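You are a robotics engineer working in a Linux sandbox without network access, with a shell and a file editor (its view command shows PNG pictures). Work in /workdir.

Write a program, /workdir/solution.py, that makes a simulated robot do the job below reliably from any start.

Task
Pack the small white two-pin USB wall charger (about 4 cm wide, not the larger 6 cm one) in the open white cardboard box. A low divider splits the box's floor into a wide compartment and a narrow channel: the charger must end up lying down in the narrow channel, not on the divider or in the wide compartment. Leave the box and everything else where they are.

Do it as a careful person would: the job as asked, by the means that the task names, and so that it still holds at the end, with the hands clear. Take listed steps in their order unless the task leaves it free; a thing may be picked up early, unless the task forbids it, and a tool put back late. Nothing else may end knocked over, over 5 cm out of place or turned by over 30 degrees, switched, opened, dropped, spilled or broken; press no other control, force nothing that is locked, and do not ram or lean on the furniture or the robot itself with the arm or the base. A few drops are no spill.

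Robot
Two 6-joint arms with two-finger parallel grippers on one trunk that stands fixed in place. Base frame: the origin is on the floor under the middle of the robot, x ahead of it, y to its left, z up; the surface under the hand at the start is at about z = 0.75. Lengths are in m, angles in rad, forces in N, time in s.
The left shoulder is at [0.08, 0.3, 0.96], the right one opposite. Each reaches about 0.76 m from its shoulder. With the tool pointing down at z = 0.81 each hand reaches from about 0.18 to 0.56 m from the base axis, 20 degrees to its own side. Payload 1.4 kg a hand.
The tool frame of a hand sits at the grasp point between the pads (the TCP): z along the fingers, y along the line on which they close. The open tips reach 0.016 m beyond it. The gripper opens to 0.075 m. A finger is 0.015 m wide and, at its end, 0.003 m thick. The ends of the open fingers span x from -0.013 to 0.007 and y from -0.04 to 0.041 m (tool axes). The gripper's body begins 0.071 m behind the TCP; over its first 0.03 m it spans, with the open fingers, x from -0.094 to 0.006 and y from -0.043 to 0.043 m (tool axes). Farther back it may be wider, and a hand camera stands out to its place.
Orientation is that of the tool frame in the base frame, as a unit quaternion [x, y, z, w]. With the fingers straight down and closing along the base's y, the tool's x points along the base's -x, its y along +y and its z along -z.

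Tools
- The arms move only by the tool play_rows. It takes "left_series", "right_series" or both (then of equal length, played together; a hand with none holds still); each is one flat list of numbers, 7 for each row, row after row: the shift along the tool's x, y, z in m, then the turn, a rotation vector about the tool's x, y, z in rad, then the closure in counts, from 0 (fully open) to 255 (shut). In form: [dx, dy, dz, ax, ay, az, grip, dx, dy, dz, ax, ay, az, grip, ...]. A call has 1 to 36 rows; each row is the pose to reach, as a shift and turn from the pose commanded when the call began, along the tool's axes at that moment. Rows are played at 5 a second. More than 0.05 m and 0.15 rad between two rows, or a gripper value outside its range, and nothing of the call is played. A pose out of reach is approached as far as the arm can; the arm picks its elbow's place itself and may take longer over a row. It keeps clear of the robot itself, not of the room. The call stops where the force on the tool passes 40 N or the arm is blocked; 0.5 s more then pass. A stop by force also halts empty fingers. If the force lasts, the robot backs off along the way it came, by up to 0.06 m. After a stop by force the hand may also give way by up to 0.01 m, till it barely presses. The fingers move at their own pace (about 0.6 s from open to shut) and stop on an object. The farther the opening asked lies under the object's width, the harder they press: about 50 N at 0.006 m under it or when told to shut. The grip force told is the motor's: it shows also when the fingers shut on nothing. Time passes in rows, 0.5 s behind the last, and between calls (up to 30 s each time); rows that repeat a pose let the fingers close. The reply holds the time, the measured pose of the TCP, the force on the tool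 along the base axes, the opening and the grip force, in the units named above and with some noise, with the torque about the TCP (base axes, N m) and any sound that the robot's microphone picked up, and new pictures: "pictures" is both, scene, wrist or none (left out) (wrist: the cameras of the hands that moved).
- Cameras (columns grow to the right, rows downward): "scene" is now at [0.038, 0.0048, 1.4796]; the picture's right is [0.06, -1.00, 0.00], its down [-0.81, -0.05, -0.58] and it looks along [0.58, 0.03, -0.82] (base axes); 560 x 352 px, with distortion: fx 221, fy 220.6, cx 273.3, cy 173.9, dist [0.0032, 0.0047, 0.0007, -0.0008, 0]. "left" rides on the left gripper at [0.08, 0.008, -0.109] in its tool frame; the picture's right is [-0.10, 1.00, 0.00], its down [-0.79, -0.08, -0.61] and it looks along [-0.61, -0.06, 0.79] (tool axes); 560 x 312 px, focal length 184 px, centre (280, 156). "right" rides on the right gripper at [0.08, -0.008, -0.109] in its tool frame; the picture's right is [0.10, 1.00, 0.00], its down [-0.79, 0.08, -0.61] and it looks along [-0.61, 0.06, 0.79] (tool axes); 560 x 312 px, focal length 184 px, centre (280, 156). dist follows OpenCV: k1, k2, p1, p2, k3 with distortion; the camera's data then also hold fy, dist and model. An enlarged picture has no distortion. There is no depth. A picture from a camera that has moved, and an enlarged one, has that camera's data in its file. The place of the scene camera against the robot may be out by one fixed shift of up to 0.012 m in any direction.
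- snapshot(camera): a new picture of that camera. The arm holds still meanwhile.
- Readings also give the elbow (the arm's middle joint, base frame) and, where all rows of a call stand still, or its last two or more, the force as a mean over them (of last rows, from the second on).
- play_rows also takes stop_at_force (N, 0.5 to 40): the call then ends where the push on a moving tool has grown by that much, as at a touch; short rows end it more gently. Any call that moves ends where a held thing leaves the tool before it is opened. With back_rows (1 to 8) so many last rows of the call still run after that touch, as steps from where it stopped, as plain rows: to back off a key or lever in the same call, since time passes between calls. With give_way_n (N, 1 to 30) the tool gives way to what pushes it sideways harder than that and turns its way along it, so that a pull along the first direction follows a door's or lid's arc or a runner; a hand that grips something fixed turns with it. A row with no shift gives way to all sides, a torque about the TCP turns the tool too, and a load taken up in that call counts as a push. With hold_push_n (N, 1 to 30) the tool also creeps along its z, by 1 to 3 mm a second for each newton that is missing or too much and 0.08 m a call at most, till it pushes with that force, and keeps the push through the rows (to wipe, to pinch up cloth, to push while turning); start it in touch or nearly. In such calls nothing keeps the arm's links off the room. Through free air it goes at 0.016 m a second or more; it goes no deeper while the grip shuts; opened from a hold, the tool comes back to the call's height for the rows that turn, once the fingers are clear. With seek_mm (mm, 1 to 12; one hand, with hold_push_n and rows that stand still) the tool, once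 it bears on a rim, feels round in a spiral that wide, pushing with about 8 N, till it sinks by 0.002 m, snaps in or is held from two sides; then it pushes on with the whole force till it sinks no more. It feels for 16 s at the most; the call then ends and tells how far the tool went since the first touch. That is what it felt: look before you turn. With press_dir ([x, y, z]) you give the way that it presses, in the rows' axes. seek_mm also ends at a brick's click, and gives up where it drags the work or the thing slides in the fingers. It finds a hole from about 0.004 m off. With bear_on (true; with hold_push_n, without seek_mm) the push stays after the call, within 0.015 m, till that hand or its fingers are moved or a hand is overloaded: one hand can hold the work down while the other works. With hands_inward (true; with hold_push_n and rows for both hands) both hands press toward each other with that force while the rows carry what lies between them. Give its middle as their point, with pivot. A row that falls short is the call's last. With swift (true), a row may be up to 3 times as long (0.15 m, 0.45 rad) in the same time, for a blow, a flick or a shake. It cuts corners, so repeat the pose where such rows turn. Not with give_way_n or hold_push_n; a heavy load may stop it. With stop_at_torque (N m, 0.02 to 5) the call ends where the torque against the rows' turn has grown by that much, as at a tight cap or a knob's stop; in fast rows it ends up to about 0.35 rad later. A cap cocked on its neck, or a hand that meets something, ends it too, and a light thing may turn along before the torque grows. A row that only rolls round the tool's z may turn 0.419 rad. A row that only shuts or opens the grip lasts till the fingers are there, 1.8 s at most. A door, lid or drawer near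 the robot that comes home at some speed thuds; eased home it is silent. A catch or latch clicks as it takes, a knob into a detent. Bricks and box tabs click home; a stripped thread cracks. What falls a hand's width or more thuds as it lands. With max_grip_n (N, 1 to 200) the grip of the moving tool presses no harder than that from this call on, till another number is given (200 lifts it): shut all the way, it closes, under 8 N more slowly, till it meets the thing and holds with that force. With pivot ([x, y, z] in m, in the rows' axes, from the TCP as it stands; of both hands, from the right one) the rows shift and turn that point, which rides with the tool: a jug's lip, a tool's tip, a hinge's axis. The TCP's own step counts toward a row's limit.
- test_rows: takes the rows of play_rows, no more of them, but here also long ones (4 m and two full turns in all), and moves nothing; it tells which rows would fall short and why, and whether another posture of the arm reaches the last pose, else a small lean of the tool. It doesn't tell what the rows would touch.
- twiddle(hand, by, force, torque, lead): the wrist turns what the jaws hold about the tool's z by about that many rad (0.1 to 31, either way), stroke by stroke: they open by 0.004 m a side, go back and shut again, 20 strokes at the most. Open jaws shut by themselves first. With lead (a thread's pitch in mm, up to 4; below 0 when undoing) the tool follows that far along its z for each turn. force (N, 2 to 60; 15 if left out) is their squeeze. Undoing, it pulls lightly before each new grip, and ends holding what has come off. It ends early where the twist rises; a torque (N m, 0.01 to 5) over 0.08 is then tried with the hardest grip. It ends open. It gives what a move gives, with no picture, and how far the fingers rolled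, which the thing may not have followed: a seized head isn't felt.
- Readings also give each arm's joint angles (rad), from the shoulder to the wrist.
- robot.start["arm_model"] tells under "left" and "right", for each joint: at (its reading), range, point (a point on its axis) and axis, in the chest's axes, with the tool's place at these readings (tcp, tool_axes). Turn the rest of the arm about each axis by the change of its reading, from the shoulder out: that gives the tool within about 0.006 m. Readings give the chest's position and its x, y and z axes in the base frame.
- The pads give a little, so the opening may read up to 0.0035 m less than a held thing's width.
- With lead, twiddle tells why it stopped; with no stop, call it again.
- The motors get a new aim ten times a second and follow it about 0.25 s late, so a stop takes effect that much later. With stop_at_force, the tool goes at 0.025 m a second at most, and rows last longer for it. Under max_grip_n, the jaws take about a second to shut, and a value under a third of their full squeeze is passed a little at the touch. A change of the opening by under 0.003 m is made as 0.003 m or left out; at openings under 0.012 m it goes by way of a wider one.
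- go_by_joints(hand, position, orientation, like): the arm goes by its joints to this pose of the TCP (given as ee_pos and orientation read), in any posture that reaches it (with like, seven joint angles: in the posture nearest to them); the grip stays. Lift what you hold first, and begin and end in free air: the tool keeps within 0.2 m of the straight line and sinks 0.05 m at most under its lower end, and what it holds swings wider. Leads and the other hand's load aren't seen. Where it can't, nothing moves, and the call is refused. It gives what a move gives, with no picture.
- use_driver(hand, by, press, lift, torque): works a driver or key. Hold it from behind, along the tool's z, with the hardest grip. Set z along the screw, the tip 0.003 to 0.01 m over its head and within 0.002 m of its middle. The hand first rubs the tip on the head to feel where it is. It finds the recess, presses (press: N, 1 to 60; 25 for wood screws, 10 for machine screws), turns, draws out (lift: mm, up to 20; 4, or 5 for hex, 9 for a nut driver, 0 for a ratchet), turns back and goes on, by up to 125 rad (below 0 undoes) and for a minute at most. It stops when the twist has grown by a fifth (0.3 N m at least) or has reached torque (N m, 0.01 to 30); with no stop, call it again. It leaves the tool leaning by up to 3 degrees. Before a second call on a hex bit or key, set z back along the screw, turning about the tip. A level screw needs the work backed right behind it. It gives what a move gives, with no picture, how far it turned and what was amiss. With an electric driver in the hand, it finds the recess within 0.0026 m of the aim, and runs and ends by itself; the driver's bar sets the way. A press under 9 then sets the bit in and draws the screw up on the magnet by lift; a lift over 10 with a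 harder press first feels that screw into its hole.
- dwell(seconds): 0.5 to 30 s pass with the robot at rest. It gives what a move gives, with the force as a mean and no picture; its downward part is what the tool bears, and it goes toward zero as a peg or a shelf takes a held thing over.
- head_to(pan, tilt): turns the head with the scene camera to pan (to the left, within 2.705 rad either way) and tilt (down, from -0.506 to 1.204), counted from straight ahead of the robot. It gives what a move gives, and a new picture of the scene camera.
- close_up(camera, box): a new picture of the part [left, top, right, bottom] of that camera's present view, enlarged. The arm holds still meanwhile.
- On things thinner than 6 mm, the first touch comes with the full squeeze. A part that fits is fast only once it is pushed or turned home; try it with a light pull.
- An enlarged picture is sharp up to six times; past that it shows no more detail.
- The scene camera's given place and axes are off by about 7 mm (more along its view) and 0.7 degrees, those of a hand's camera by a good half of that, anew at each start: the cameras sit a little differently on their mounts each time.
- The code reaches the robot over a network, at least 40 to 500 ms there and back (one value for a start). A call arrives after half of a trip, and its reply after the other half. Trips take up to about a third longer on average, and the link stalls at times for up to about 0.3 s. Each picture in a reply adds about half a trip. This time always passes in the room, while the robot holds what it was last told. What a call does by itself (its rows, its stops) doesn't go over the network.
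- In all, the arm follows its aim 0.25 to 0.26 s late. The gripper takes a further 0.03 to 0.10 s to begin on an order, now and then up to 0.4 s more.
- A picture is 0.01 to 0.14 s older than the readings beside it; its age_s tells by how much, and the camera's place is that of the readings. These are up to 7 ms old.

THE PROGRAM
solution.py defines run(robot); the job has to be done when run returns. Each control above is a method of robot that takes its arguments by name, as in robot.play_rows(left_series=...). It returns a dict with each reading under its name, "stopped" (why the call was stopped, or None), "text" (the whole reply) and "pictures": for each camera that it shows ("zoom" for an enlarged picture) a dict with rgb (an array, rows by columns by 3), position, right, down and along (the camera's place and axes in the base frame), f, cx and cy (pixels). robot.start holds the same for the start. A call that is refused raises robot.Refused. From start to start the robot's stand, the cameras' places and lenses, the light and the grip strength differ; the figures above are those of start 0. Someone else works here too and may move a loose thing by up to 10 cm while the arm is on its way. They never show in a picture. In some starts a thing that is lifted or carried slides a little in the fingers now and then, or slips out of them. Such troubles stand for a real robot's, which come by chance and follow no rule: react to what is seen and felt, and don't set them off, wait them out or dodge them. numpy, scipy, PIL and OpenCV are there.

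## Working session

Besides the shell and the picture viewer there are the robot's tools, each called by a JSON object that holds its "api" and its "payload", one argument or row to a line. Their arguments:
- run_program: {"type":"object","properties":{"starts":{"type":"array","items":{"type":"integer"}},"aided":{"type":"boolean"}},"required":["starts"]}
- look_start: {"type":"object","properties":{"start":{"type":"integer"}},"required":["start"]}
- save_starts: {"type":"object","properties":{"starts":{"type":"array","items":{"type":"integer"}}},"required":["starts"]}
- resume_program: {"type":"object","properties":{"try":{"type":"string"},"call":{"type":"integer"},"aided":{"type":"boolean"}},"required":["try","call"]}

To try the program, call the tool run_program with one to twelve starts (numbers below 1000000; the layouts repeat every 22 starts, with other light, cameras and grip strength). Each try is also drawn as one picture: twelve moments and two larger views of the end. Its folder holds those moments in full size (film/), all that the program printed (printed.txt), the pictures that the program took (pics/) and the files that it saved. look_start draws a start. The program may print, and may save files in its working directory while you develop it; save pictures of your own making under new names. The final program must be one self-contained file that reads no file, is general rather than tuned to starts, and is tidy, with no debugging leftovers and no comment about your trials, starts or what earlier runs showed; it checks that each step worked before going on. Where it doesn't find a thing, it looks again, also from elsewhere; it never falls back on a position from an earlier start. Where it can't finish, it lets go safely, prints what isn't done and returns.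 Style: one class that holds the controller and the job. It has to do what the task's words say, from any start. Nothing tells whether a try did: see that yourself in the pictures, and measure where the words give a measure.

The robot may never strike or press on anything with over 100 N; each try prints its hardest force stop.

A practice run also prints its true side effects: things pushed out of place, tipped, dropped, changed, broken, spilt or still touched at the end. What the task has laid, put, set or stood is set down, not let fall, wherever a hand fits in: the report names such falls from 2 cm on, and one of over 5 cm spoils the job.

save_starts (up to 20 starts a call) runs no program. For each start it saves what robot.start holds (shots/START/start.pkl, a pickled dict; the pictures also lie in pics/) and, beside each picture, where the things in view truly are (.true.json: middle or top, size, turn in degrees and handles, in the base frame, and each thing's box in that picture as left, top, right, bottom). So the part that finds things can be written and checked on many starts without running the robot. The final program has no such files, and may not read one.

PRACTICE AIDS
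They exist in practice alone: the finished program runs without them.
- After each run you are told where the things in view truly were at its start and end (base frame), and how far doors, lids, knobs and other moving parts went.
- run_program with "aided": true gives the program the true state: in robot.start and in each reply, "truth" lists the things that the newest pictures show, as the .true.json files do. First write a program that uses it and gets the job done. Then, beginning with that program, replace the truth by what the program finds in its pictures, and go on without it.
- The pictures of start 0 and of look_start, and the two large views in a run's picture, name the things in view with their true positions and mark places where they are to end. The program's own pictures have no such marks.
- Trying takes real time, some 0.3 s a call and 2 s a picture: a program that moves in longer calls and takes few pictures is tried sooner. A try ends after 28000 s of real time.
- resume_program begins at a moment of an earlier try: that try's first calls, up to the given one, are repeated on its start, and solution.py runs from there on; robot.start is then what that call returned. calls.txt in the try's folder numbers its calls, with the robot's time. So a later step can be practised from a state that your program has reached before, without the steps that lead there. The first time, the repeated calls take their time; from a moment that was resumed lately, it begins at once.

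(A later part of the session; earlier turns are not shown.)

```bash
cd /workdir && cat dev/part1.py
```

```text
"""Packs the small USB wall charger flat into the narrow channel of the white box.

The channel is hardly wider than the charger, so the charger is gripped lengthwise, one fingertip
between its pins, and lowered where a recess widens the channel. Box, charger and fingers are
located by fitting their outlines to the edges in the pictures.
"""
import itertools

import cv2
import numpy as np
from scipy.spatial.transform import Rotation

TABLE_Z = 0.75

# The box in its own frame: x along the channel, y toward the channel's side, z up from the table.
BOX_X, BOX_Y, BOX_TOP, WALL, FLOOR = 0.117, 0.157, 0.150, 0.0048, 0.003
IN_X, IN_Y = BOX_X - WALL, BOX_Y - WALL
CHANNEL_Y, RECESS_X, INSERT_TOP = (0.0795, 0.119), (-0.0233, 0.0362), 0.0245
WALLS = np.array([
    [[-BOX_X, -BOX_Y, 0], [-IN_X, BOX_Y, BOX_TOP]],
    [[IN_X, -BOX_Y, 0], [BOX_X, BOX_Y, BOX_TOP]],
    [[-BOX_X, -BOX_Y, 0], [BOX_X, -IN_Y, BOX_TOP]],
    [[-BOX_X, IN_Y, 0], [BOX_X, BOX_Y, BOX_TOP]],
])
INSERTS = np.array([
    [[-IN_X, 0.0434, FLOOR], [IN_X, CHANNEL_Y[0], INSERT_TOP]],
    [[-IN_X, CHANNEL_Y[1], FLOOR], [RECESS_X[0], 0.1505, INSERT_TOP]],
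    [[RECESS_X[1], CHANNEL_Y[1], FLOOR], [IN_X, 0.1505, INSERT_TOP]],
    [[-IN_X, -IN_Y, FLOOR], [IN_X, -0.1084, 0.0205]],
])
BOX_PARTS = np.vstack([WALLS, INSERTS])

# The charger in its own frame: origin in the middle of the body, x toward the pins, z across its thickness.
HALF_BODY = np.array([0.0215, 0.019, 0.0115])
ROUNDING, PIN_Y, PIN_RADIUS, PIN_LENGTH = 0.004, 0.0095, 0.002, 0.018

# The hand in the tool frame; a finger's y counts outward from its pad.
MAX_OPENING = 0.075
FINGER_CORNER = np.array([0.007, 0, 0.0145])
FINGER_OUTLINE = np.array([[-0.035, 0.001, -0.0216], [-0.014, 0.0003, 0.0053], [-0.0036, 0, 0.0143],
                           [0.007, 0, 0.0143], [0.007, 0.0026, 0.0143], [0.007, 0.0074, -0.0123],
                           [0.007, 0.0233, -0.0505]])
FINGER_SECTIONS = np.array([[0.0145, -0.004, 0.003], [-0.012, -0.028, 0.0075], [-0.05, -0.066, 0.024],
                            [-0.058, -0.096, 0.024], [-0.071, -0.096, 0.024]])  # z, x of the back, thickness
PALM = np.array(list(itertools.product((-0.094, 0.007), (-0.047, 0.047), (-0.058, -0.1))))
HAND_BALLS = np.array([[x, y, -0.083, 0.014] for x in (-0.084, -0.044, -0.005) for y in (-0.035, 0, 0.035)]
                      + [[x, 0, -0.123, 0.012] for x in (0, 0.02, 0.04, 0.06)]
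                      + [[0.086, 0, -0.123, 0.024], [-0.08, 0, -0.1, 0.022],
                         [-0.044, 0, -0.11, 0.032], [-0.044, 0, -0.14, 0.032]])  # x, y, z, radius
JOINT_PLAY = np.array([0.003, 0.010, 0.008, 0.007, 0.005, 0.004])  # how far friction leaves each joint behind
STRAIGHT_ELBOW = 0.24

PACKING_TILTS = (40, 45)  # leaning the fingers this far keeps the gripper's body off the wall behind the channel
HOVER = 0.06
LOWERING_GAP = 0.0045  # from the divider; leaves the pins as much room on the other side
LOW_ALLOWANCE = 0.008  # the hand may come this much nearer to table and inserts than to walls
HEAD_TURNS = ((0.0, 0.95), (0.5, 1.0), (-0.5, 1.0))

EDGE_BINS = 12
BLURS = (8.0, 5.5, 4.0, 2.8, 2.0, 1.4, 1.0)


# ---------------------------------------------------------------- poses

def pose(rotation=None, position=(0, 0, 0)):
    matrix = np.eye(4)
    if rotation is not None:
        matrix[:3, :3] = rotation
    matrix[:3, 3] = position
    return matrix


def turn(axes, degrees):
    return Rotation.from_euler(axes, degrees, degrees=True).as_matrix()


def spin(vector):
    return cv2.Rodrigues(np.asarray(vector, float))[0]


def inverse(matrix):
    return pose(matrix[:3, :3].T, -matrix[:3, :3].T @ matrix[:3, 3])


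def apply(matrix, points):
    return np.asarray(points) @ matrix[:3, :3].T + matrix[:3, 3]


def lifted(matrix, height):
    return pose(position=(0, 0, height)) @ matrix


def nudged(matrix, step):
    """The pose turned about its own origin by step[:3] and shifted by step[3:], both in the outer axes."""
    return pose(spin(step[:3]) @ matrix[:3, :3], matrix[:3, 3] + step[3:])


def difference(a, b):
    """The step that nudges pose b into pose a."""
    return np.r_[Rotation.from_matrix(a[:3, :3] @ b[:3, :3].T).as_rotvec(), a[:3, 3] - b[:3, 3]]


def between(a, b, metres, radians):
    """Poses on the straight way from a (left out) to b, at most these steps apart."""
    step = difference(b, a)
    count = int(np.ceil(max(np.linalg.norm(step[3:]) / metres, np.linalg.norm(step[:3]) / radians, 1)))
    return [nudged(a, step * k / count) for k in range(1, count + 1)]


def spread(degrees, metres):
    return np.r_[np.radians(degrees) * np.ones(3), np.asarray(metres) * np.ones(3)]


def upright_axis(matrix):
    return int(np.abs(matrix[2, :3]).argmax())


def slant(matrix):
    """Degrees between the vertical and the pose's most upright axis."""
    return np.degrees(np.arccos(min(np.abs(matrix[2, :3]).max(), 1)))


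def levelled(matrix):
    """The nearest pose that has one axis vertical."""
    axis = matrix[:3, upright_axis(matrix)]
    hinge = np.cross(axis * np.sign(axis[2]), (0, 0, 1))
    return nudged(matrix, np.r_[hinge / np.sinc(slant(matrix) / 180), 0, 0, 0])


# ---------------------------------------------------------------- shapes

def charger_solids():
    octant = np.array([d for d in itertools.product(range(4), repeat=3) if sum(d) == 3], float)
    corner = HALF_BODY - ROUNDING + ROUNDING * octant / np.linalg.norm(octant, axis=1, keepdims=True)
    body = np.vstack([corner * signs for signs in itertools.product((-1, 1), repeat=3)])
    pin = np.array([[HALF_BODY[0] + x, radius * np.cos(a), radius * np.sin(a)]
                    for x, radius in ((0, PIN_RADIUS), (PIN_LENGTH - 0.001, PIN_RADIUS), (PIN_LENGTH, 0.001))
                    for a in np.arange(12) * np.pi / 6])
    return [body, pin + (0, PIN_Y, 0), pin - (0, PIN_Y, 0)]


def finger_solids(opening):
    """Both fingers as convex pieces, each given by points along its edges."""
    pieces = [np.array([[x, opening / 2 + y, z] for z, back, thickness in np.linspace(a, b, 5)
                        for x in np.linspace(back, FINGER_CORNER[0], 4) for y in (0, thickness)])
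              for a, b in zip(FINGER_SECTIONS, FINGER_SECTIONS[1:])]
    return pieces + [piece * (1, -1, 1) for piece in pieces]


def box_lines():
    """The box's edges as (start, end, whether it is a dark inner crease)."""
    lines = []
    for x, y, z, crease in ((BOX_X, BOX_Y, 0, False), (IN_X, IN_Y, FLOOR, True)):
        ring = [(x, y), (-x, y), (-x, -y), (x, -y)]
        for a, b in zip(ring, ring[1:] + ring[:1]):
            lines += [((*a, z), (*b, z), crease), ((*a, z), (*a, BOX_TOP), crease)]
            if not crease:
                lines.append(((*a, BOX_TOP), (*b, BOX_TOP), False))
    off_walls = (IN_X - 0.003, IN_Y - 0.003)
    for (x0, y0, z0), (x1, y1, z1) in INSERTS:
        ring = [(x0, y0), (x1, y0), (x1, y1), (x0, y1)]
        for a, b in zip(ring, ring[1:] + ring[:1]):
            lines.append(((*a, z1), (*b, z1), False))
            if np.all(np.abs(np.add(a, b) / 2) < off_walls):
                lines.append(((*a, z0), (*b, z0), True))
            if np.all(np.abs(a) < off_walls):
                lines.append(((*a, z0), (*a, z1), False))
    return lines + [((RECESS_X[0], CHANNEL_Y[1], FLOOR), (RECESS_X[1], CHANNEL_Y[1], FLOOR), True)]


CHARGER = charger_solids()
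CHARGER_POINTS = np.vstack(CHARGER)
BOX_LINES = box_lines()
CIRCLE = np.array([(np.cos(a), np.sin(a), 0) for a in np.arange(12) * np.pi / 6])
POSTURES = ((np.eye(3), HALF_BODY[2]), (turn("x", 90), HALF_BODY[1]), (turn("y", -90), HALF_BODY[0]))


def grip_pose(charger, across, sign, tilt):
    """The tool's pose in the charger's frame for a grip from above that closes along one of the charger's axes."""
    up = upright_axis(charger)
    down, closing = -np.eye(3)[up] * np.sign(charger[2, up]), np.eye(3)[across] * sign
    rotation = np.column_stack([np.cross(closing, down), closing, down]) @ turn("y", -tilt)
    depth = 0.0015 if across == 0 else 0.006  # between the pins there is room for the very tip only
    return pose(rotation, down * depth - rotation @ FINGER_CORNER)


def distance_to(parts, points):
    """Each point's distance to the nearest of the cuboids, below zero inside one."""
    beyond = np.maximum(parts[:, 0] - points[:, None], points[:, None] - parts[:, 1])
    return (np.linalg.norm(np.maximum(beyond, 0), axis=2) + np.minimum(beyond.max(2), 0)).min(1)


def behind_box(eye, points):
    """Which points a part of the box hides from the eye, all in the box's frame."""
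    rays = (points - eye)[:, None, None, :]
    cores = BOX_PARTS + ((0.0007, 0.0007, -0.003), (-0.0007, -0.0007, -0.0007))
    cuts = (cores - eye) / np.where(np.abs(rays) < 1e-9, 1e-9, rays)
    enter, leave = cuts.min(2).max(-1), cuts.max(2).min(-1)
    return ((enter < leave) & (enter < 1) & (leave > 0)).any(1)


# ---------------------------------------------------------------- pictures

def camera_pose(picture):
    axes = np.column_stack([picture["right"], picture["down"], picture["along"]])
    return pose(Rotation.from_matrix(axes).as_matrix(), picture["position"])


def make_view(picture, place):
    rgb, fx, fy = picture["rgb"], picture["f"], picture.get("fy", picture["f"])
    if "dist" in picture:
        lens = np.array([[fx, 0, picture["cx"]], [0, fy, picture["cy"]], [0, 0, 1]])
        rgb = cv2.undistort(rgb, lens, np.asarray(picture["dist"], float))
    levels = rgb.astype(np.float32) + 10
    log = np.log(levels)
    return {"pose": place, "f": np.array([fx, fy]), "c": np.array([picture["cx"], picture["cy"]]) - 0.5,
            "levels": levels, "tones": np.dstack([log.mean(2), log[..., 2] - log[..., 0]]),
            "hidden": np.zeros(rgb.shape[:2], np.uint8), "edges": {}}


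def project(view, points):
    local = (np.asarray(points) - view["pose"][:3, 3]) @ view["pose"][:3, :3]
    return local[..., :2] / np.maximum(local[..., 2:], 0.005) * view["f"] + view["c"]


def in_sight(view, pixels):
    height, width = view["hidden"].shape
    inside = np.all((pixels >= 3) & (pixels <= (width - 4, height - 4)), axis=-1)
    cells = np.clip(np.rint(pixels), 0, (width - 1, height - 1)).astype(int)
    return inside & (view["hidden"][cells[..., 1], cells[..., 0]] == 0)


def hide(view, place, solids, margin=4):
    """Marks the pixels that these convex solids cover as not to be used."""
    for solid in solids:
        hull = cv2.convexHull(np.rint(project(view, apply(place, solid))).astype(np.int32))
        cv2.fillConvexPoly(view["hidden"], hull, 1)
        cv2.polylines(view["hidden"], [hull], True, 1, 2 * margin)


# An outline function gives points on a thing's visible edges and the edges' directions there,
# both in the thing's frame, and which of the points lie in dark creases.

def charger_outline(view, place):
    flat = [project(view, apply(place, solid)).astype(np.float32) for solid in CHARGER]
    orders = [cv2.convexHull(pixels, returnPoints=False)[:, 0] for pixels in flat]
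    hulls = [pixels[order] for pixels, order in zip(flat, orders)]
    spacing = max(2.5, cv2.arcLength(hulls[0], True) / 160)
    points, directions = [], []
    for k, (solid, order) in enumerate(zip(CHARGER, orders)):
        loop = np.r_[order, order[0]]
        run = np.r_[0, np.cumsum(np.linalg.norm(np.diff(flat[k][loop], axis=0), axis=1))]
        at = np.interp(np.arange(0, run[-1], spacing * (2 if k else 1))[:200], run, np.arange(len(loop)))
        side = np.minimum(at.astype(int), len(order) - 1)
        along = solid[loop[side + 1]] - solid[loop[side]]
        found = solid[loop[side]] + along * (at - side)[:, None]
        free = np.array([all(cv2.pointPolygonTest(hull, tuple(pixel), True) < -1 for hull in hulls[:k] + hulls[k + 1:])
                         for pixel in project(view, apply(place, found))], bool)
        points.append(found[free])
        directions.append(along[free])
    points, directions = np.vstack(points), np.vstack(directions)
    into_box = inverse(view["box"])
    seen = ~behind_box(apply(into_box, view["pose"][:3, 3]), apply(into_box @ place, points))
    return points[seen], directions[seen], np.zeros(seen.sum(), bool)


def box_outline(view, place):
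    points, directions, creases = [], [], []
    for start, end, crease in BOX_LINES:
        dense = np.linspace(start, end, 150)
        pixels = project(view, apply(place, dense))
        run = np.r_[0, np.cumsum(np.linalg.norm(np.diff(pixels, axis=0), axis=1))]
        keep = np.r_[False, np.diff(run // 5) > 0] & (run < run[-1] - 3) & in_sight(view, pixels)
        points.append(dense[keep])
        directions.append(np.tile(np.subtract(end, start), (keep.sum(), 1)))
        creases.append(np.full(keep.sum(), crease))
    points = np.vstack(points)
    seen = ~behind_box(apply(inverse(place), view["pose"][:3, 3]), points)
    return points[seen], np.vstack(directions)[seen], np.concatenate(creases)[seen]


def finger_outline(opening):
    chain = FINGER_OUTLINE + (0, opening / 2, 0)
    samples = np.array([(a + (b - a) * (k + 0.5) / count, b - a)
                        for a, b, count in zip(chain, chain[1:], (12, 6, 6, 2, 14, 20)) for k in range(count)])
    samples = np.vstack([samples, samples * (1, -1, 1)])
    return lambda view, place: (samples[:, 0], samples[:, 1], np.zeros(len(samples), bool))


def visible_outline(view, outline, place):
    points, directions, creases = outline(view, place)
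    pixels = project(view, apply(place, points))
    along = project(view, apply(place, points + 1e-3 * directions)) - pixels
    normals = along[:, ::-1] * (-1, 1) / np.maximum(np.linalg.norm(along, axis=1, keepdims=True), 1e-12)
    seen = in_sight(view, pixels)
    return points[seen], pixels[seen], normals[seen], creases[seen]


def edge_maps(view, blur):
    """For each direction, how clearly an edge runs that way near each pixel."""
    edges = view["edges"]
    if not edges:
        down, right = np.mgrid[-7:8, -7:8]
        strength = []
        for angle in np.arange(EDGE_BINS) * np.pi / EDGE_BINS:
            across = right * np.cos(angle) + down * np.sin(angle)
            along = down * np.cos(angle) - right * np.sin(angle)
            fine, wide = (across * np.exp(-across ** 2 / (2 * s ** 2) - along ** 2 / 14) for s in (0.9, 2.4))
            kernel = fine / (fine * across).sum() - wide / (wide * across).sum()
            strength.append(np.linalg.norm(cv2.filter2D(view["tones"], -1, kernel.astype(np.float32)), axis=2))
        strength = np.array(strength)
        noise = max(float(np.median(strength[:, ::4, ::4])), 0.001)
        strength = np.maximum(strength - 0.5 * strength.max(0) - 0.7 * noise, 0)
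        edges[0] = strength / (strength + 1.5 * noise)
    if blur not in edges:
        edges[blur] = np.array([cv2.GaussianBlur(plane, (0, 0), blur) for plane in edges[0]])
    return edges[blur]


def search_pose(view, outline, guess, sigma, count=1200):
    """Annealed random search round the guess for the pose whose outline lies best on the picture's edges."""
    random = np.random.default_rng(0)
    points, pixels, _, _ = visible_outline(view, outline, guess)
    if len(points) < 12:
        return guess
    reach = max(np.median(np.linalg.norm(project(view, apply(nudged(guess, step), points)) - pixels, axis=1))
                for step in np.diag(sigma))
    widest = min(sum(blur > reach / 3 for blur in BLURS), len(BLURS) - 2)
    neutral = 2 * edge_maps(view, 0)[:, ::4, ::4].mean()
    height, width = view["hidden"].shape
    unseen = np.pad(view["hidden"][1:-1, 1:-1] > 0, 1, constant_values=True)
    steps, best = random.normal(size=(2 * count, 6)) * sigma, np.zeros(6)
    for level in np.rint(np.linspace(widest, len(BLURS) - 1, 8)).astype(int):
        points, _, normals, _ = visible_outline(view, outline, nudged(guess, best))
        if len(points) < 12:
            break
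        some = random.permutation(len(points))[:150]
        bins = np.rint(np.arctan2(normals[some, 1], normals[some, 0]) / np.pi * EDGE_BINS).astype(int) % EDGE_BINS
        turned = points[some] @ guess[:3, :3].T @ Rotation.from_rotvec(-steps[:, :3]).as_matrix()
        cells = np.rint(project(view, turned + (guess[:3, 3] + steps[:, 3:])[:, None]))
        columns, rows = np.moveaxis(np.clip(cells, 0, (width - 1, height - 1)).astype(int), -1, 0)
        score = np.where(unseen[rows, columns], neutral, edge_maps(view, BLURS[level])[bins, rows, columns]).mean(1)
        elite = steps[np.argsort(-score * np.exp(-0.006 * ((steps / sigma) ** 2).sum(1)))[:count // 25]]
        best = elite[0]
        a, b, c = random.integers(len(elite), size=(3, count))
        steps = elite[a] + 0.45 * (elite[b] - elite[c]) + random.normal(size=(count, 6)) * sigma * 0.02 * BLURS[level]
        steps[:len(elite)] = elite
    return nudged(guess, best)


def edge_offsets(view, pixels, normals, creases, reach):
    """How many pixels along each normal the nearest clear edge lies, and how clear it is (0 to 1)."""
    across = np.arange(-reach - 3, reach + 3.1, 0.5)
    profile = 0
    for slide in (-2, -1, 0, 1, 2):
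        middle = pixels + slide * normals[:, ::-1] * (1, -1)
        grid = (middle[:, None] + across[:, None] * normals[:, None]).astype(np.float32)
        profile = profile + cv2.remap(view["levels"], grid, None, cv2.INTER_LINEAR, borderMode=cv2.BORDER_REPLICATE)
    profile = profile / profile.mean(1, keepdims=True)
    profile = np.dstack([profile.mean(2), profile[..., 2] - profile[..., 0]])
    step = np.linalg.norm(profile[:, 8:-4] - profile[:, 4:-8] - (profile[:, 12:] - profile[:, :-12]) / 3, axis=2)
    valley = (profile[:, 9:-3, 0] + profile[:, 3:-9, 0]) / 2 - profile[:, 6:-6, 0]
    strength = np.where(creases[:, None], np.maximum(1.5 * valley, 0.6 * step), step)
    across = across[6:-6]
    peak = np.zeros(strength.shape, bool)
    peak[:, 1:-1] = (strength[:, 1:-1] >= strength[:, :-2]) & (strength[:, 1:-1] > strength[:, 2:])
    rows = np.arange(len(pixels))
    pick = np.clip((peak * np.sqrt(strength) * np.exp(-(across / reach) ** 2)).argmax(1), 1, len(across) - 2)
    before, top, after = (strength[rows, pick + k] for k in (-1, 0, 1))
    fraction = np.clip((after - before) / np.maximum(4 * top - 2 * before - 2 * after, 1e-6), -0.5, 0.5)
    return across[pick] + 0.5 * fraction, peak[rows, pick] * top ** 2 / (top ** 2 + 0.025 ** 2)


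def refine_pose(view, outline, place, guess, sigma):
    """Least-squares fit of the outline to the edges near it, held loosely to the guess."""
    for reach in (5, 4, 3, 3, 2, 2):
        points, pixels, normals, creases = visible_outline(view, outline, place)
        if len(points) < 12:
            break
        offsets, clear = edge_offsets(view, pixels, normals, creases, reach)
        slopes = np.column_stack([((project(view, apply(nudged(place, step), points)) - pixels) * normals).sum(1)
                                  for step in np.eye(6) * 1e-5]) / 1e-5
        pull, step = difference(guess, place) / sigma ** 2, np.zeros(6)
        for _ in range(4):
            weights = 0.25 * clear / (1 + ((offsets - slopes @ step) / (0.3 * reach)) ** 2)
            step = np.linalg.solve(slopes.T @ (slopes * weights[:, None]) + np.diag(sigma ** -2.0),
                                   slopes.T @ (weights * offsets) + pull)
        place = nudged(place, step)
    return place


def agreement(view, outline, place, least=40):
    """The share of the outline, counted as at least so many points, that lies on an edge."""
    _, pixels, normals, creases = visible_outline(view, outline, place)
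    if not len(pixels):
        return 0.0
    offsets, clear = edge_offsets(view, pixels, normals, creases, 6)
    return float(np.sum((np.abs(offsets) < 1.5) & (clear > 0.3)) / max(len(pixels), least))


def fit_pose(view, outline, guess, sigma, pivot=None, count=1200):
    """The thing's pose and its agreement with the picture. sigma spreads the guess about the pivot."""
    offset = np.zeros(3) if pivot is None else apply(inverse(guess), pivot)
    there, back = pose(position=offset), pose(position=-offset)

    def about_pivot(view, place):
        points, directions, creases = outline(view, place @ back)
        return points - offset, directions, creases

    rough = search_pose(view, about_pivot, guess @ there, sigma, count)
    place = refine_pose(view, about_pivot, rough, guess @ there, sigma) @ back
    return place, agreement(view, outline, place)


def top_view(view, plane, half_size, cell):
    """The picture's tones laid out on a square of the plane, which cells are in sight, and their places."""
    ticks = np.arange(-half_size, half_size, cell)
    x, y = np.meshgrid(ticks, ticks)
    places = apply(plane, np.dstack([x, y, 0 * x]))
    pixels = project(view, places).astype(np.float32)
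    tones = cv2.remap(view["tones"], pixels, None, cv2.INTER_LINEAR, borderMode=cv2.BORDER_REPLICATE)
    return tones, in_sight(view, pixels), places


def rim_candidates(view, cell=0.004):
    """Poses of the box, up to a half turn, whose rim matches a rectangle of edges, best first."""
    nx, ny = round(BOX_X / cell), round(BOX_Y / cell)
    found = []
    for yaw in range(-90, 90, 3):
        plane = pose(turn("z", yaw), (0.5, 0, TABLE_Z + BOX_TOP))
        tones, seen, places = top_view(view, plane, 0.6, cell)
        along_x, along_y = (np.linalg.norm(np.gradient(tones, axis=k), axis=2) for k in (1, 0))
        sides = []
        for edge, size, shift, axis in ((along_x - along_y, (3, 2 * ny), nx, 1), (along_y - along_x, (2 * nx, 3), ny, 0)):
            line = cv2.blur(np.clip(edge / 0.08, 0, 1) * seen, size)
            sides += [np.roll(line, shift, axis), np.roll(line, -shift, axis)]
        score = np.prod(np.add(sides, 0.1), axis=0)[ny:-ny, nx:-nx]
        x, y, _ = places[ny:-ny, nx:-nx][np.unravel_index(score.argmax(), score.shape)]
        found.append((score.max(), pose(turn("z", yaw), (x, y, TABLE_Z))))
    peaks = [entry for k, entry in enumerate(found) if entry[0] >= max(found[k - 1][0], found[(k + 1) % len(found)][0])]
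    return [place for _, place in sorted(peaks, key=lambda entry: -entry[0])[:3]]


def pale_spots(view, cell=0.003):
    """Places where something about the charger's size is whiter than what is round it, clearest first."""
    tones, seen, places = top_view(view, pose(position=(0.45, 0, TABLE_Z + 0.016)), 0.54, cell)
    whiteness = cv2.blur(0.4 * tones[..., 0] + tones[..., 1], (5, 5))
    around = np.sort([np.roll(whiteness, (round(13 * np.sin(a)), round(13 * np.cos(a))), (0, 1))
                      for a in np.arange(12) * np.pi / 6], axis=0)
    contrast = cv2.GaussianBlur((whiteness - around[7:10].mean(0)) * seen, (0, 0), 2.5)
    peaks = (contrast == cv2.dilate(contrast, np.ones((15, 15)))) & (contrast > 0.03)
    return places[peaks][np.argsort(-contrast[peaks])]
```

```bash
cd /workdir && cat dev/part2.py
```

```text
# ---------------------------------------------------------------- the job

class ChargerPacker:
    """Controls one arm and does the job. A step that fails raises RuntimeError and the job starts over."""

    ATTEMPTS = 10

    def __init__(self, robot):
        self.robot = robot
        self.readings = robot.start
        self.head_fix = None  # corrects the scene camera's given pose
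        self.box = None
        self.side = None  # the working arm
        self.home = None
        self.aim = None  # the tool pose last commanded
        self.closure = 0
        self.leads = np.array([-JOINT_PLAY, JOINT_PLAY])  # how far a falling or rising joint must be aimed past its goal
        self.skew = np.eye(3)  # turns the tool's orientation as read into the true one
        self.eye = None  # the hand camera's pose in the tool frame
        self.held = None  # the charger's pose in the tool frame while it is gripped

    def run(self):
        done = False
        for _ in range(self.ATTEMPTS):
            try:
                done = self.attempt()
            except (RuntimeError, self.robot.Refused) as trouble:
                print(f"Starting over: {trouble}")
            if done:
                break
        try:
            self.stand_clear()
        except (RuntimeError, self.robot.Refused) as trouble:
            print(f"The hand could not be drawn back: {trouble}")
        print("The charger lies in the narrow channel." if done
              else "Not done: the charger was not seen lying in the narrow channel.")

    def attempt(self):
        self.stand_clear()
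        self.find_box()
        if self.side is None:
            self.choose_arm()
        charger = self.find_charger()
        if self.is_packed(charger):
            return True
        grip = self.choose_grip(charger, for_packing=True)
        if grip is None:
            raise RuntimeError("no grip")
        self.pick(charger, grip)
        return self.is_packed(self.pack())

    # ------------------------------------------------------------ the arm's geometry

    def reading(self, side=None):
        side = side or self.side
        return pose(Rotation.from_quat(self.readings[f"{side}_orientation"]).as_matrix(),
                    self.readings[f"{side}_ee_pos"])

    def joints(self, side=None):
        return np.delete(self.readings[f"{side or self.side}_joint angles"], 2)

    @property
    def tool(self):
        reading = self.reading()
        return pose(self.skew @ reading[:3, :3], reading[:3, 3])

    @property
    def opening(self):
        return self.readings[f"{self.side}_width"]

    def chain(self, joints, side=None):
        """The tool's pose as it would be read at these joint angles, and the joints' places and axes."""
        model = self.robot.start["arm_model"][side or self.side]
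        frame = pose(np.transpose(self.readings["chest axes"]), self.readings["chest position"])
        pivots, axes = [], []
        for angle, k in zip(joints, (0, 1, 3, 4, 5, 6)):
            point, axis = np.array(model["point"][k]), np.array(model["axis"][k])
            pivots.append(apply(frame, point))
            axes.append(frame[:3, :3] @ axis)
            rotation = spin(axis * (angle - model["at"][k]))
            frame = frame @ pose(rotation, point - rotation @ point)
        u, _, vt = np.linalg.svd(np.transpose(model["tool_axes"]))
        return frame @ pose(u @ vt, model["tcp"]), np.array(pivots), np.array(axes)

    def solve(self, target, seed=None, spare=0.0):
        """Joint angles for a true tool pose, or None. With spare at 1 they leave room for corrections."""
        wanted = pose(self.skew.T @ target[:3, :3], target[:3, 3])
        low, high = np.delete(self.robot.start["arm_model"][self.side]["range"], 2, axis=0).T
        low[2] = STRAIGHT_ELBOW + 0.05 + 0.25 * spare
        joints = self.joints() if seed is None else seed
        for _ in range(30):
            place, pivots, axes = self.chain(joints)
            error = difference(wanted, place)
            if np.abs(error).max() < 2e-5:
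                return joints
            slopes = np.vstack([axes.T, np.cross(axes, place[:3, 3] - pivots).T])
            step = np.linalg.solve(slopes.T @ slopes + 1e-6 * np.eye(6), slopes.T @ error)
            joints = np.clip(joints + step * min(1, 0.5 / np.abs(step).max()), low + 0.08 * spare, high - 0.08 * spare)
        return None

    def arm_balls(self, joints, side=None):
        """Balls (x, y, z, radius) that cover an arm from the shoulder to the gripper's body."""
        place, pivots, _ = self.chain(joints, side)
        if side is None:
            place[:3, :3] = self.skew @ place[:3, :3]
        links = np.vstack([np.linspace(pivots[1], pivots[2], 7), np.linspace(pivots[2], pivots[3], 7), pivots[4:]])
        return np.vstack([np.column_stack([links, np.full(len(links), 0.042)]),
                          np.column_stack([apply(place, HAND_BALLS[:, :3]), HAND_BALLS[:, 3]])])

    def clearance(self, places, opening=None, held=None, spare=1.0):
        """The least room that arm, hand and load have over these tool poses; -1 if one is out of reach."""
        tips = np.vstack(finger_solids(self.opening if opening is None else opening))
        if held is not None:
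            tips = np.vstack([tips, apply(held, CHARGER_POINTS[::3])])
        idle_side = "left" if self.side == "right" else "right"
        idle = self.arm_balls(self.joints(idle_side), idle_side)
        joints, least = None, np.inf
        for place in places:
            joints = self.solve(place, joints, spare)
            if joints is None:
                return -1.0
            balls = np.vstack([self.arm_balls(joints), np.column_stack([apply(place, tips), np.zeros(len(tips))])])
            in_box = apply(inverse(self.box), balls[:, :3])
            low = np.minimum(distance_to(INSERTS, in_box), in_box[:, 2]) + LOW_ALLOWANCE
            other = (np.linalg.norm(balls[:, None, :3] - idle[:, :3], axis=2) - idle[:, 3]).min(1) - 0.04
            least = min(least, (np.min([distance_to(WALLS, in_box), low, other], axis=0) - balls[:, 3]).min())
        return least

    def over_box(self, point):
        return bool(np.all(np.abs(apply(inverse(self.box), point)[:2]) < (BOX_X, BOX_Y)))

    def overhead(self, place, opening=None, held=None):
        """A pose above the box's rim with a free straight way down to this one, or None."""
        outward = place[:3, 3] - self.chain(self.joints())[1][0]
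        inward = (self.box[:3, 3] - place[:3, 3]) * (1, 1, 0)
        aside = inward / max(np.linalg.norm(inward), 0.03) * (1 if self.over_box(place[:3, 3]) else -1)
        rise = (0, 0, max(self.box[2, 3] + BOX_TOP + 0.055 - place[2, 3], 0))
        needed = min(0.012, self.clearance([place], opening, held, spare=0) - 0.003)
        for lean, shift, way in itertools.product(range(0, 35, 5), (0.02, 0, 0.05), (outward * (1, 0, 0), outward)):
            hinge = np.cross(way, (0, 0, 1))
            above = nudged(place, np.r_[hinge / np.linalg.norm(hinge) * np.radians(lean), rise + shift * aside])
            if (self.solve(above, spare=0.8) is not None
                    and self.clearance(between(place, above, 0.02, 0.1), opening, held, spare=0) >= max(needed, -0.02)):
                return above
        return None

    # ------------------------------------------------------------ moving

    def play(self, aims):
        """Commands these tool poses one after the other, with the present closure."""
        rows = [row for a, b in zip([self.aim] + aims, aims) for row in between(a, b, 0.048, 0.135)]
        for first in range(0, len(rows), 30):
            chunk = rows[first:first + 30]
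            steps = [difference(inverse(self.aim) @ row, np.eye(4)) for row in chunk]
            series = [float(value) for step in steps for value in (*step[3:], *step[:3], self.closure)]
            self.readings = self.robot.play_rows(**{f"{self.side}_series": series})
            self.aim = chunk[-1]
            if self.held is not None and self.opening < 0.015:
                self.held = None
            if self.readings["stopped"]:
                self.aim = self.reading()
                raise RuntimeError(f"the arm stopped ({self.readings['stopped']})")

    def move(self, stops, pace=0.034, touching=False):
        """Moves the tool straight through these true poses, aiming each joint past its friction."""
        path = [place for a, b in zip([self.tool] + stops, stops) for place in between(a, b, pace, 0.11)]
        last = difference(([self.tool] + path)[-2], path[-1])
        if np.linalg.norm(last[3:]) > 0.012:
            path.insert(-1, nudged(path[-1], 0.3 * last))
        joints, aims = self.solve(self.tool, spare=-0.5), []
        for place in path:
            before, joints = joints, self.solve(place, joints)
            if before is None or joints is None:
                raise RuntimeError("a pose is out of reach")
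            rising = np.clip(0.5 + (joints - before) / 0.004, 0, 1)
            shares = np.array([1 - rising, rising])
            aims.append(self.chain(joints + (shares * self.leads).sum(0))[0])
        self.play(aims)
        if np.linalg.norm(difference(path[-1], self.tool)[3:]) > 0.025:
            raise RuntimeError("the arm fell short of its goal")
        reached = self.solve(self.tool)
        if not touching and reached is not None:
            self.leads = np.clip(self.leads + 0.6 * shares * (joints - reached), -0.04, 0.04)

    def settle(self, goal, tolerance=0.0012):
        """Moves gently to a nearby pose and corrects until the readings agree with it."""
        for _ in range(4):
            self.move([goal], pace=0.012)
            if np.linalg.norm(difference(goal, self.tool)[3:]) < tolerance:
                break

    def travel(self, goal):
        """Goes to a pose, over the box's rim where the straight way is not free."""
        start = self.tool
        needed = min(0.025, self.clearance([start, goal], held=self.held, spare=0) - 0.003)
        up, over = self.overhead(start, held=self.held), self.overhead(goal, held=self.held)
        for stops in ([goal], [up, goal], [over, goal], [up, over, goal]):
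            if any(stop is None for stop in stops):
                continue
            crossing = between(up if stops[0] is up else start, over if len(stops) > 1 and stops[-2] is over else goal, 0.02, 0.1)
            room = [self.clearance([place], held=self.held, spare=0.2) for place in crossing]
            ends = np.minimum(np.arange(len(room)), np.arange(len(room))[::-1])
            if np.all(room >= np.clip(needed + 0.004 * ends, -0.02, 0.018)):
                return self.move(stops)
        raise RuntimeError("there is no free way for the hand")

    def set_opening(self, opening):
        self.closure = round(255 * (1 - min(opening, MAX_OPENING) / MAX_OPENING))
        self.play([self.aim, self.aim])

    def stand_clear(self):
        if self.side is None:
            return
        if np.linalg.norm(difference(self.home, self.tool)[3:]) > 0.02:
            self.travel(self.home)
        if self.closure:
            self.set_opening(MAX_OPENING)

    # ------------------------------------------------------------ looking

    def view_of(self, camera, picture):
        """A picture made ready for fitting, with the robot's own parts masked."""
        if camera == "scene":
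            view = make_view(picture, (np.eye(4) if self.head_fix is None else self.head_fix) @ camera_pose(picture))
            for side in ("left", "right"):
                hide(view, self.reading(side), finger_solids(self.readings[f"{side}_width"]))
                for *centre, radius in self.arm_balls(self.joints(side), side):
                    hide(view, pose(view["pose"][:3, :3], centre), [(radius + 0.015) * CIRCLE])
        else:
            view = make_view(picture, self.tool @ self.eye)
            hide(view, self.tool, finger_solids(self.opening) + [PALM])
        view["box"] = self.box
        return view

    def snapshot(self, camera):
        return self.view_of(camera, self.robot.snapshot(camera=camera)["pictures"][camera])

    def close_up(self, camera, centre, radius):
        """An enlarged view of the ball round this point."""
        wide = self.view_of(camera, self.scene if camera == "scene" else self.robot.start["pictures"][camera])
        size = np.array(wide["hidden"].shape[::-1])
        depth = max(apply(inverse(wide["pose"]), centre)[2], 0.05)
        half = size / 2 * np.clip(2 * radius * wide["f"][1] / depth / size[1], 1 / 6, 1)
        middle = np.clip(project(wide, centre), half, size - half)
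        frame = [int(round(value)) for value in (*(middle - half), *(middle + half))]
        return self.view_of(camera, self.robot.close_up(camera=camera, box=frame)["pictures"]["zoom"])

    def turn_head(self, pan, tilt):
        self.readings = self.robot.head_to(pan=pan, tilt=tilt)
        self.scene = self.readings["pictures"]["scene"]
        return self.view_of("scene", self.scene)

    def find_box(self):
        """Locates the box with the scene camera. That it stands level on the table corrects the camera's pose."""
        for pan, tilt in HEAD_TURNS:
            for rim in rim_candidates(self.turn_head(pan, tilt)):
                view = self.close_up("scene", lifted(rim, BOX_TOP / 2)[:3, 3], 0.19)
                fits = [fit_pose(view, box_outline, rim @ pose(turn("z", yaw)), spread((1, 1, 2), 0.01))
                        for yaw in (0, 180)]
                seen, share = max(fits, key=lambda fit: fit[1])
                if share > 0.75:
                    self.box = lifted(levelled(seen), TABLE_Z - seen[2, 3])
                    self.head_fix = self.box @ inverse(seen) @ view["pose"] @ inverse(camera_pose(self.scene))
                    return
        raise RuntimeError("the box was not found")

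    def choose_arm(self):
        """Takes the arm that reaches into the channel, and locates its camera by the fingers' outline."""
        for self.side in sorted(("left", "right"), key=lambda side: apply(inverse(self.box), self.reading(side)[:3, 3])[1]):
            if self.packing_turn(inverse(grip_pose(np.eye(4), 0, 1, PACKING_TILTS[0]))) is not None:
                break
        else:
            self.side = None
            raise RuntimeError("neither arm reaches the channel")
        self.aim = self.reading()
        self.home = pose(position=(-0.06, 0, 0)) @ self.aim
        picture = self.robot.start["pictures"][self.side]
        given = inverse(self.aim) @ camera_pose(picture)
        tool, share = fit_pose(make_view(picture, np.eye(4)), finger_outline(self.opening), inverse(given),
                               spread(0.25, (0.003, 0.003, 0.005)), pivot=np.zeros(3))
        self.eye = inverse(tool) if share > 0.6 else given

    def recognise(self, camera, spot):
        """The charger's pose if an enlarged picture shows it at this spot, else None."""
        view = self.close_up(camera, spot, 0.06)
        best, best_share = None, 0.0
        for posture, height in POSTURES:
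            for yaw in range(0, 360, 45):
                guess = pose(turn("z", yaw) @ posture, (*spot[:2], TABLE_Z + height))
                place, share = fit_pose(view, charger_outline, guess, spread((1, 1, 18), (0.006, 0.006, 0.002)), count=500)
                if share > best_share:
                    best, best_share = place, share
            if best_share > 0.8:
                break
        return best if best_share > 0.72 else None

    def find_charger(self):
        for pan, tilt in HEAD_TURNS:
            spots = [spot for spot in pale_spots(self.turn_head(pan, tilt)) if self.within_reach(spot)]
            for spot in spots[:4]:
                charger = self.recognise("scene", spot)
                if charger is not None:
                    return charger
        raise RuntimeError("the charger was not found")

    def within_reach(self, point):
        return point[0] > 0.18 and np.linalg.norm(point - self.chain(self.joints())[1][1]) < 0.74

    def correct_skew(self, seen, true_rotation):
        """Takes the turn between a seen pose and its known orientation as the tool's; gives the corrected pose."""
        before = self.tool
        self.skew = true_rotation @ seen[:3, :3].T @ self.skew
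        return self.tool @ inverse(before) @ seen

    def sight_box(self, sigma):
        """Locates the box against the hand with the hand's camera."""
        view = self.snapshot(self.side)
        if self.held is not None:
            hide(view, self.tool @ self.held, CHARGER)
        seen, share = fit_pose(view, box_outline, self.box, sigma, pivot=self.tool[:3, 3])
        if share < 0.7:
            raise RuntimeError("the box is not where it was")
        self.box = self.correct_skew(seen, self.box[:3, :3])

    def sight_charger(self, guess, sigma):
        """Locates the charger near the guess with the hand's camera."""
        view = self.close_up(self.side, guess[:3, 3], 0.06)
        for widening in (1, 3):
            seen, share = fit_pose(view, charger_outline, guess, sigma * widening)
            if share > 0.65:
                return seen
        raise RuntimeError("the charger is not where it was")

    def sight_load(self):
        if self.held is None:
            raise RuntimeError("the charger has left the fingers")
        self.held = inverse(self.tool) @ self.sight_charger(self.tool @ self.held, spread(4, 0.003))

    def is_packed(self, charger):
        """Whether the charger lies flat on the box's floor with its middle in the channel."""
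        inside = inverse(self.box) @ charger
        x, y, z = apply(inside, (PIN_LENGTH / 2, 0, 0))
        return (upright_axis(inside) == 2 and slant(inside) < 8 and abs(x) < IN_X
                and abs(y - np.mean(CHANNEL_Y)) < 0.009 and z < FLOOR + HALF_BODY[2] + 0.004)

    # ------------------------------------------------------------ handling the charger

    def choose_grip(self, charger, for_packing):
        for tilt, sign in itertools.product(PACKING_TILTS, (1, -1)):
            grip = grip_pose(charger, 0, sign, tilt)
            grasp = charger @ grip
            if self.clearance([grasp, lifted(grasp, HOVER)], 0.06) > 0.009:
                return grip
        return None

    def pick(self, charger, grip):
        """Closes in on the charger step by step, looking again at each, grips it and lifts it a little."""
        width = 2 * HALF_BODY[np.abs(grip[:3, 1]).argmax()]
        self.travel(lifted(charger @ grip, HOVER))
        charger = self.sight_charger(charger, spread(3.5, 0.009))
        charger = self.correct_skew(charger, levelled(charger)[:3, :3])
        self.closure = round(255 * (1 - (width + 0.016) / MAX_OPENING))
        for height, tolerance in ((0.022, 0.003), (0, 0.002)):
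            for _ in range(4):
                self.settle(lifted(levelled(charger) @ grip, height))
                charger = self.sight_charger(levelled(charger), spread(1.5, 0.003))
                miss = difference(lifted(levelled(charger) @ grip, height), self.tool)
                if np.linalg.norm(miss[3:]) < tolerance and abs(miss[2]) < np.radians(2.5):
                    break
            if np.linalg.norm(miss[3:]) > 2 * tolerance:
                raise RuntimeError("the fingers did not line up with the charger")
        self.set_opening(0)
        if abs(self.opening - width) > 0.006:
            self.set_opening(width + 0.016)
            raise RuntimeError("the fingers missed the charger")
        self.held = inverse(self.tool) @ charger
        self.move([lifted(self.tool, 0.015)], pace=0.008)
        self.sight_load()

    def packing_pose(self, held, rotation, height, gap):
        """The tool pose that holds the charger at the recess, this high over the floor and this far from the divider."""
        body = CHARGER[0] @ rotation.T
        position = (np.mean(RECESS_X), CHANNEL_Y[0] + gap - body[:, 1].min(), FLOOR + height - body[:, 2].min())
        return self.box @ pose(rotation, position) @ inverse(held)

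    def packing_turn(self, held):
        """The flattest turn of the charger, in the box's frame, at which the hand can set it into the channel."""
        flat = max((turn("xz", angles) for angles in itertools.product((0, 180), repeat=2)),
                   key=lambda rotation: (rotation @ held[2, :3]) @ (0, 1, -1))
        ahead = np.sign(self.box[0, 0])
        for roll, pitch in itertools.product((0, 7, -7, 14, -14), range(0, 21, 3)):
            rotation = turn("xy", (roll, -ahead * pitch)) @ flat
            places = [self.packing_pose(held, rotation, height, LOWERING_GAP) for height in (0, 0.035)]
            if self.clearance(places, 0.056) > 0.011:
                return rotation
        return None

    def pack(self):
        """Lowers the held charger into the channel, lets go and gives the pose in which it is then seen."""
        rotation = self.packing_turn(self.held)
        if rotation is None:
            raise RuntimeError("the charger sits badly in the fingers")
        entry = self.overhead(self.packing_pose(self.held, rotation, 0.035, LOWERING_GAP), held=self.held)
        self.travel(entry)
        self.sight_box(spread(3, 0.012))
        low = self.packing_pose(self.held, rotation, 0.035, LOWERING_GAP)
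        entry = self.overhead(low, held=self.held)
        self.move([entry, nudged(low, 0.3 * difference(entry, low))], pace=0.025)
        self.sight_box(spread(1.5, 0.005))
        self.sight_load()
        for height, gap, tolerance in ((0.030, LOWERING_GAP, 0.002), (0.008, LOWERING_GAP, 0.003), (0.0005, 0.001, 0.002)):
            for _ in range(4):
                self.settle(self.packing_pose(self.held, rotation, height, gap))
                self.sight_box(spread(1, 0.003))
                self.sight_load()
                miss = np.linalg.norm(difference(self.packing_pose(self.held, rotation, height, gap) @ self.held,
                                                 self.tool @ self.held)[3:])
                if miss < tolerance:
                    break
            if miss > 0.006:
                raise RuntimeError("the charger did not go down into the channel")
        charger, self.held = self.tool @ self.held, None
        self.set_opening(self.opening + 0.014)
        self.move([lifted(self.tool, 0.02), nudged(self.tool, 0.4 * difference(entry, self.tool))], pace=0.012)
        self.sight_box(spread(1.5, 0.005))
        return self.sight_charger(levelled(charger), spread(3, 0.003))


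def run(robot):
    ChargerPacker(robot).run()
```

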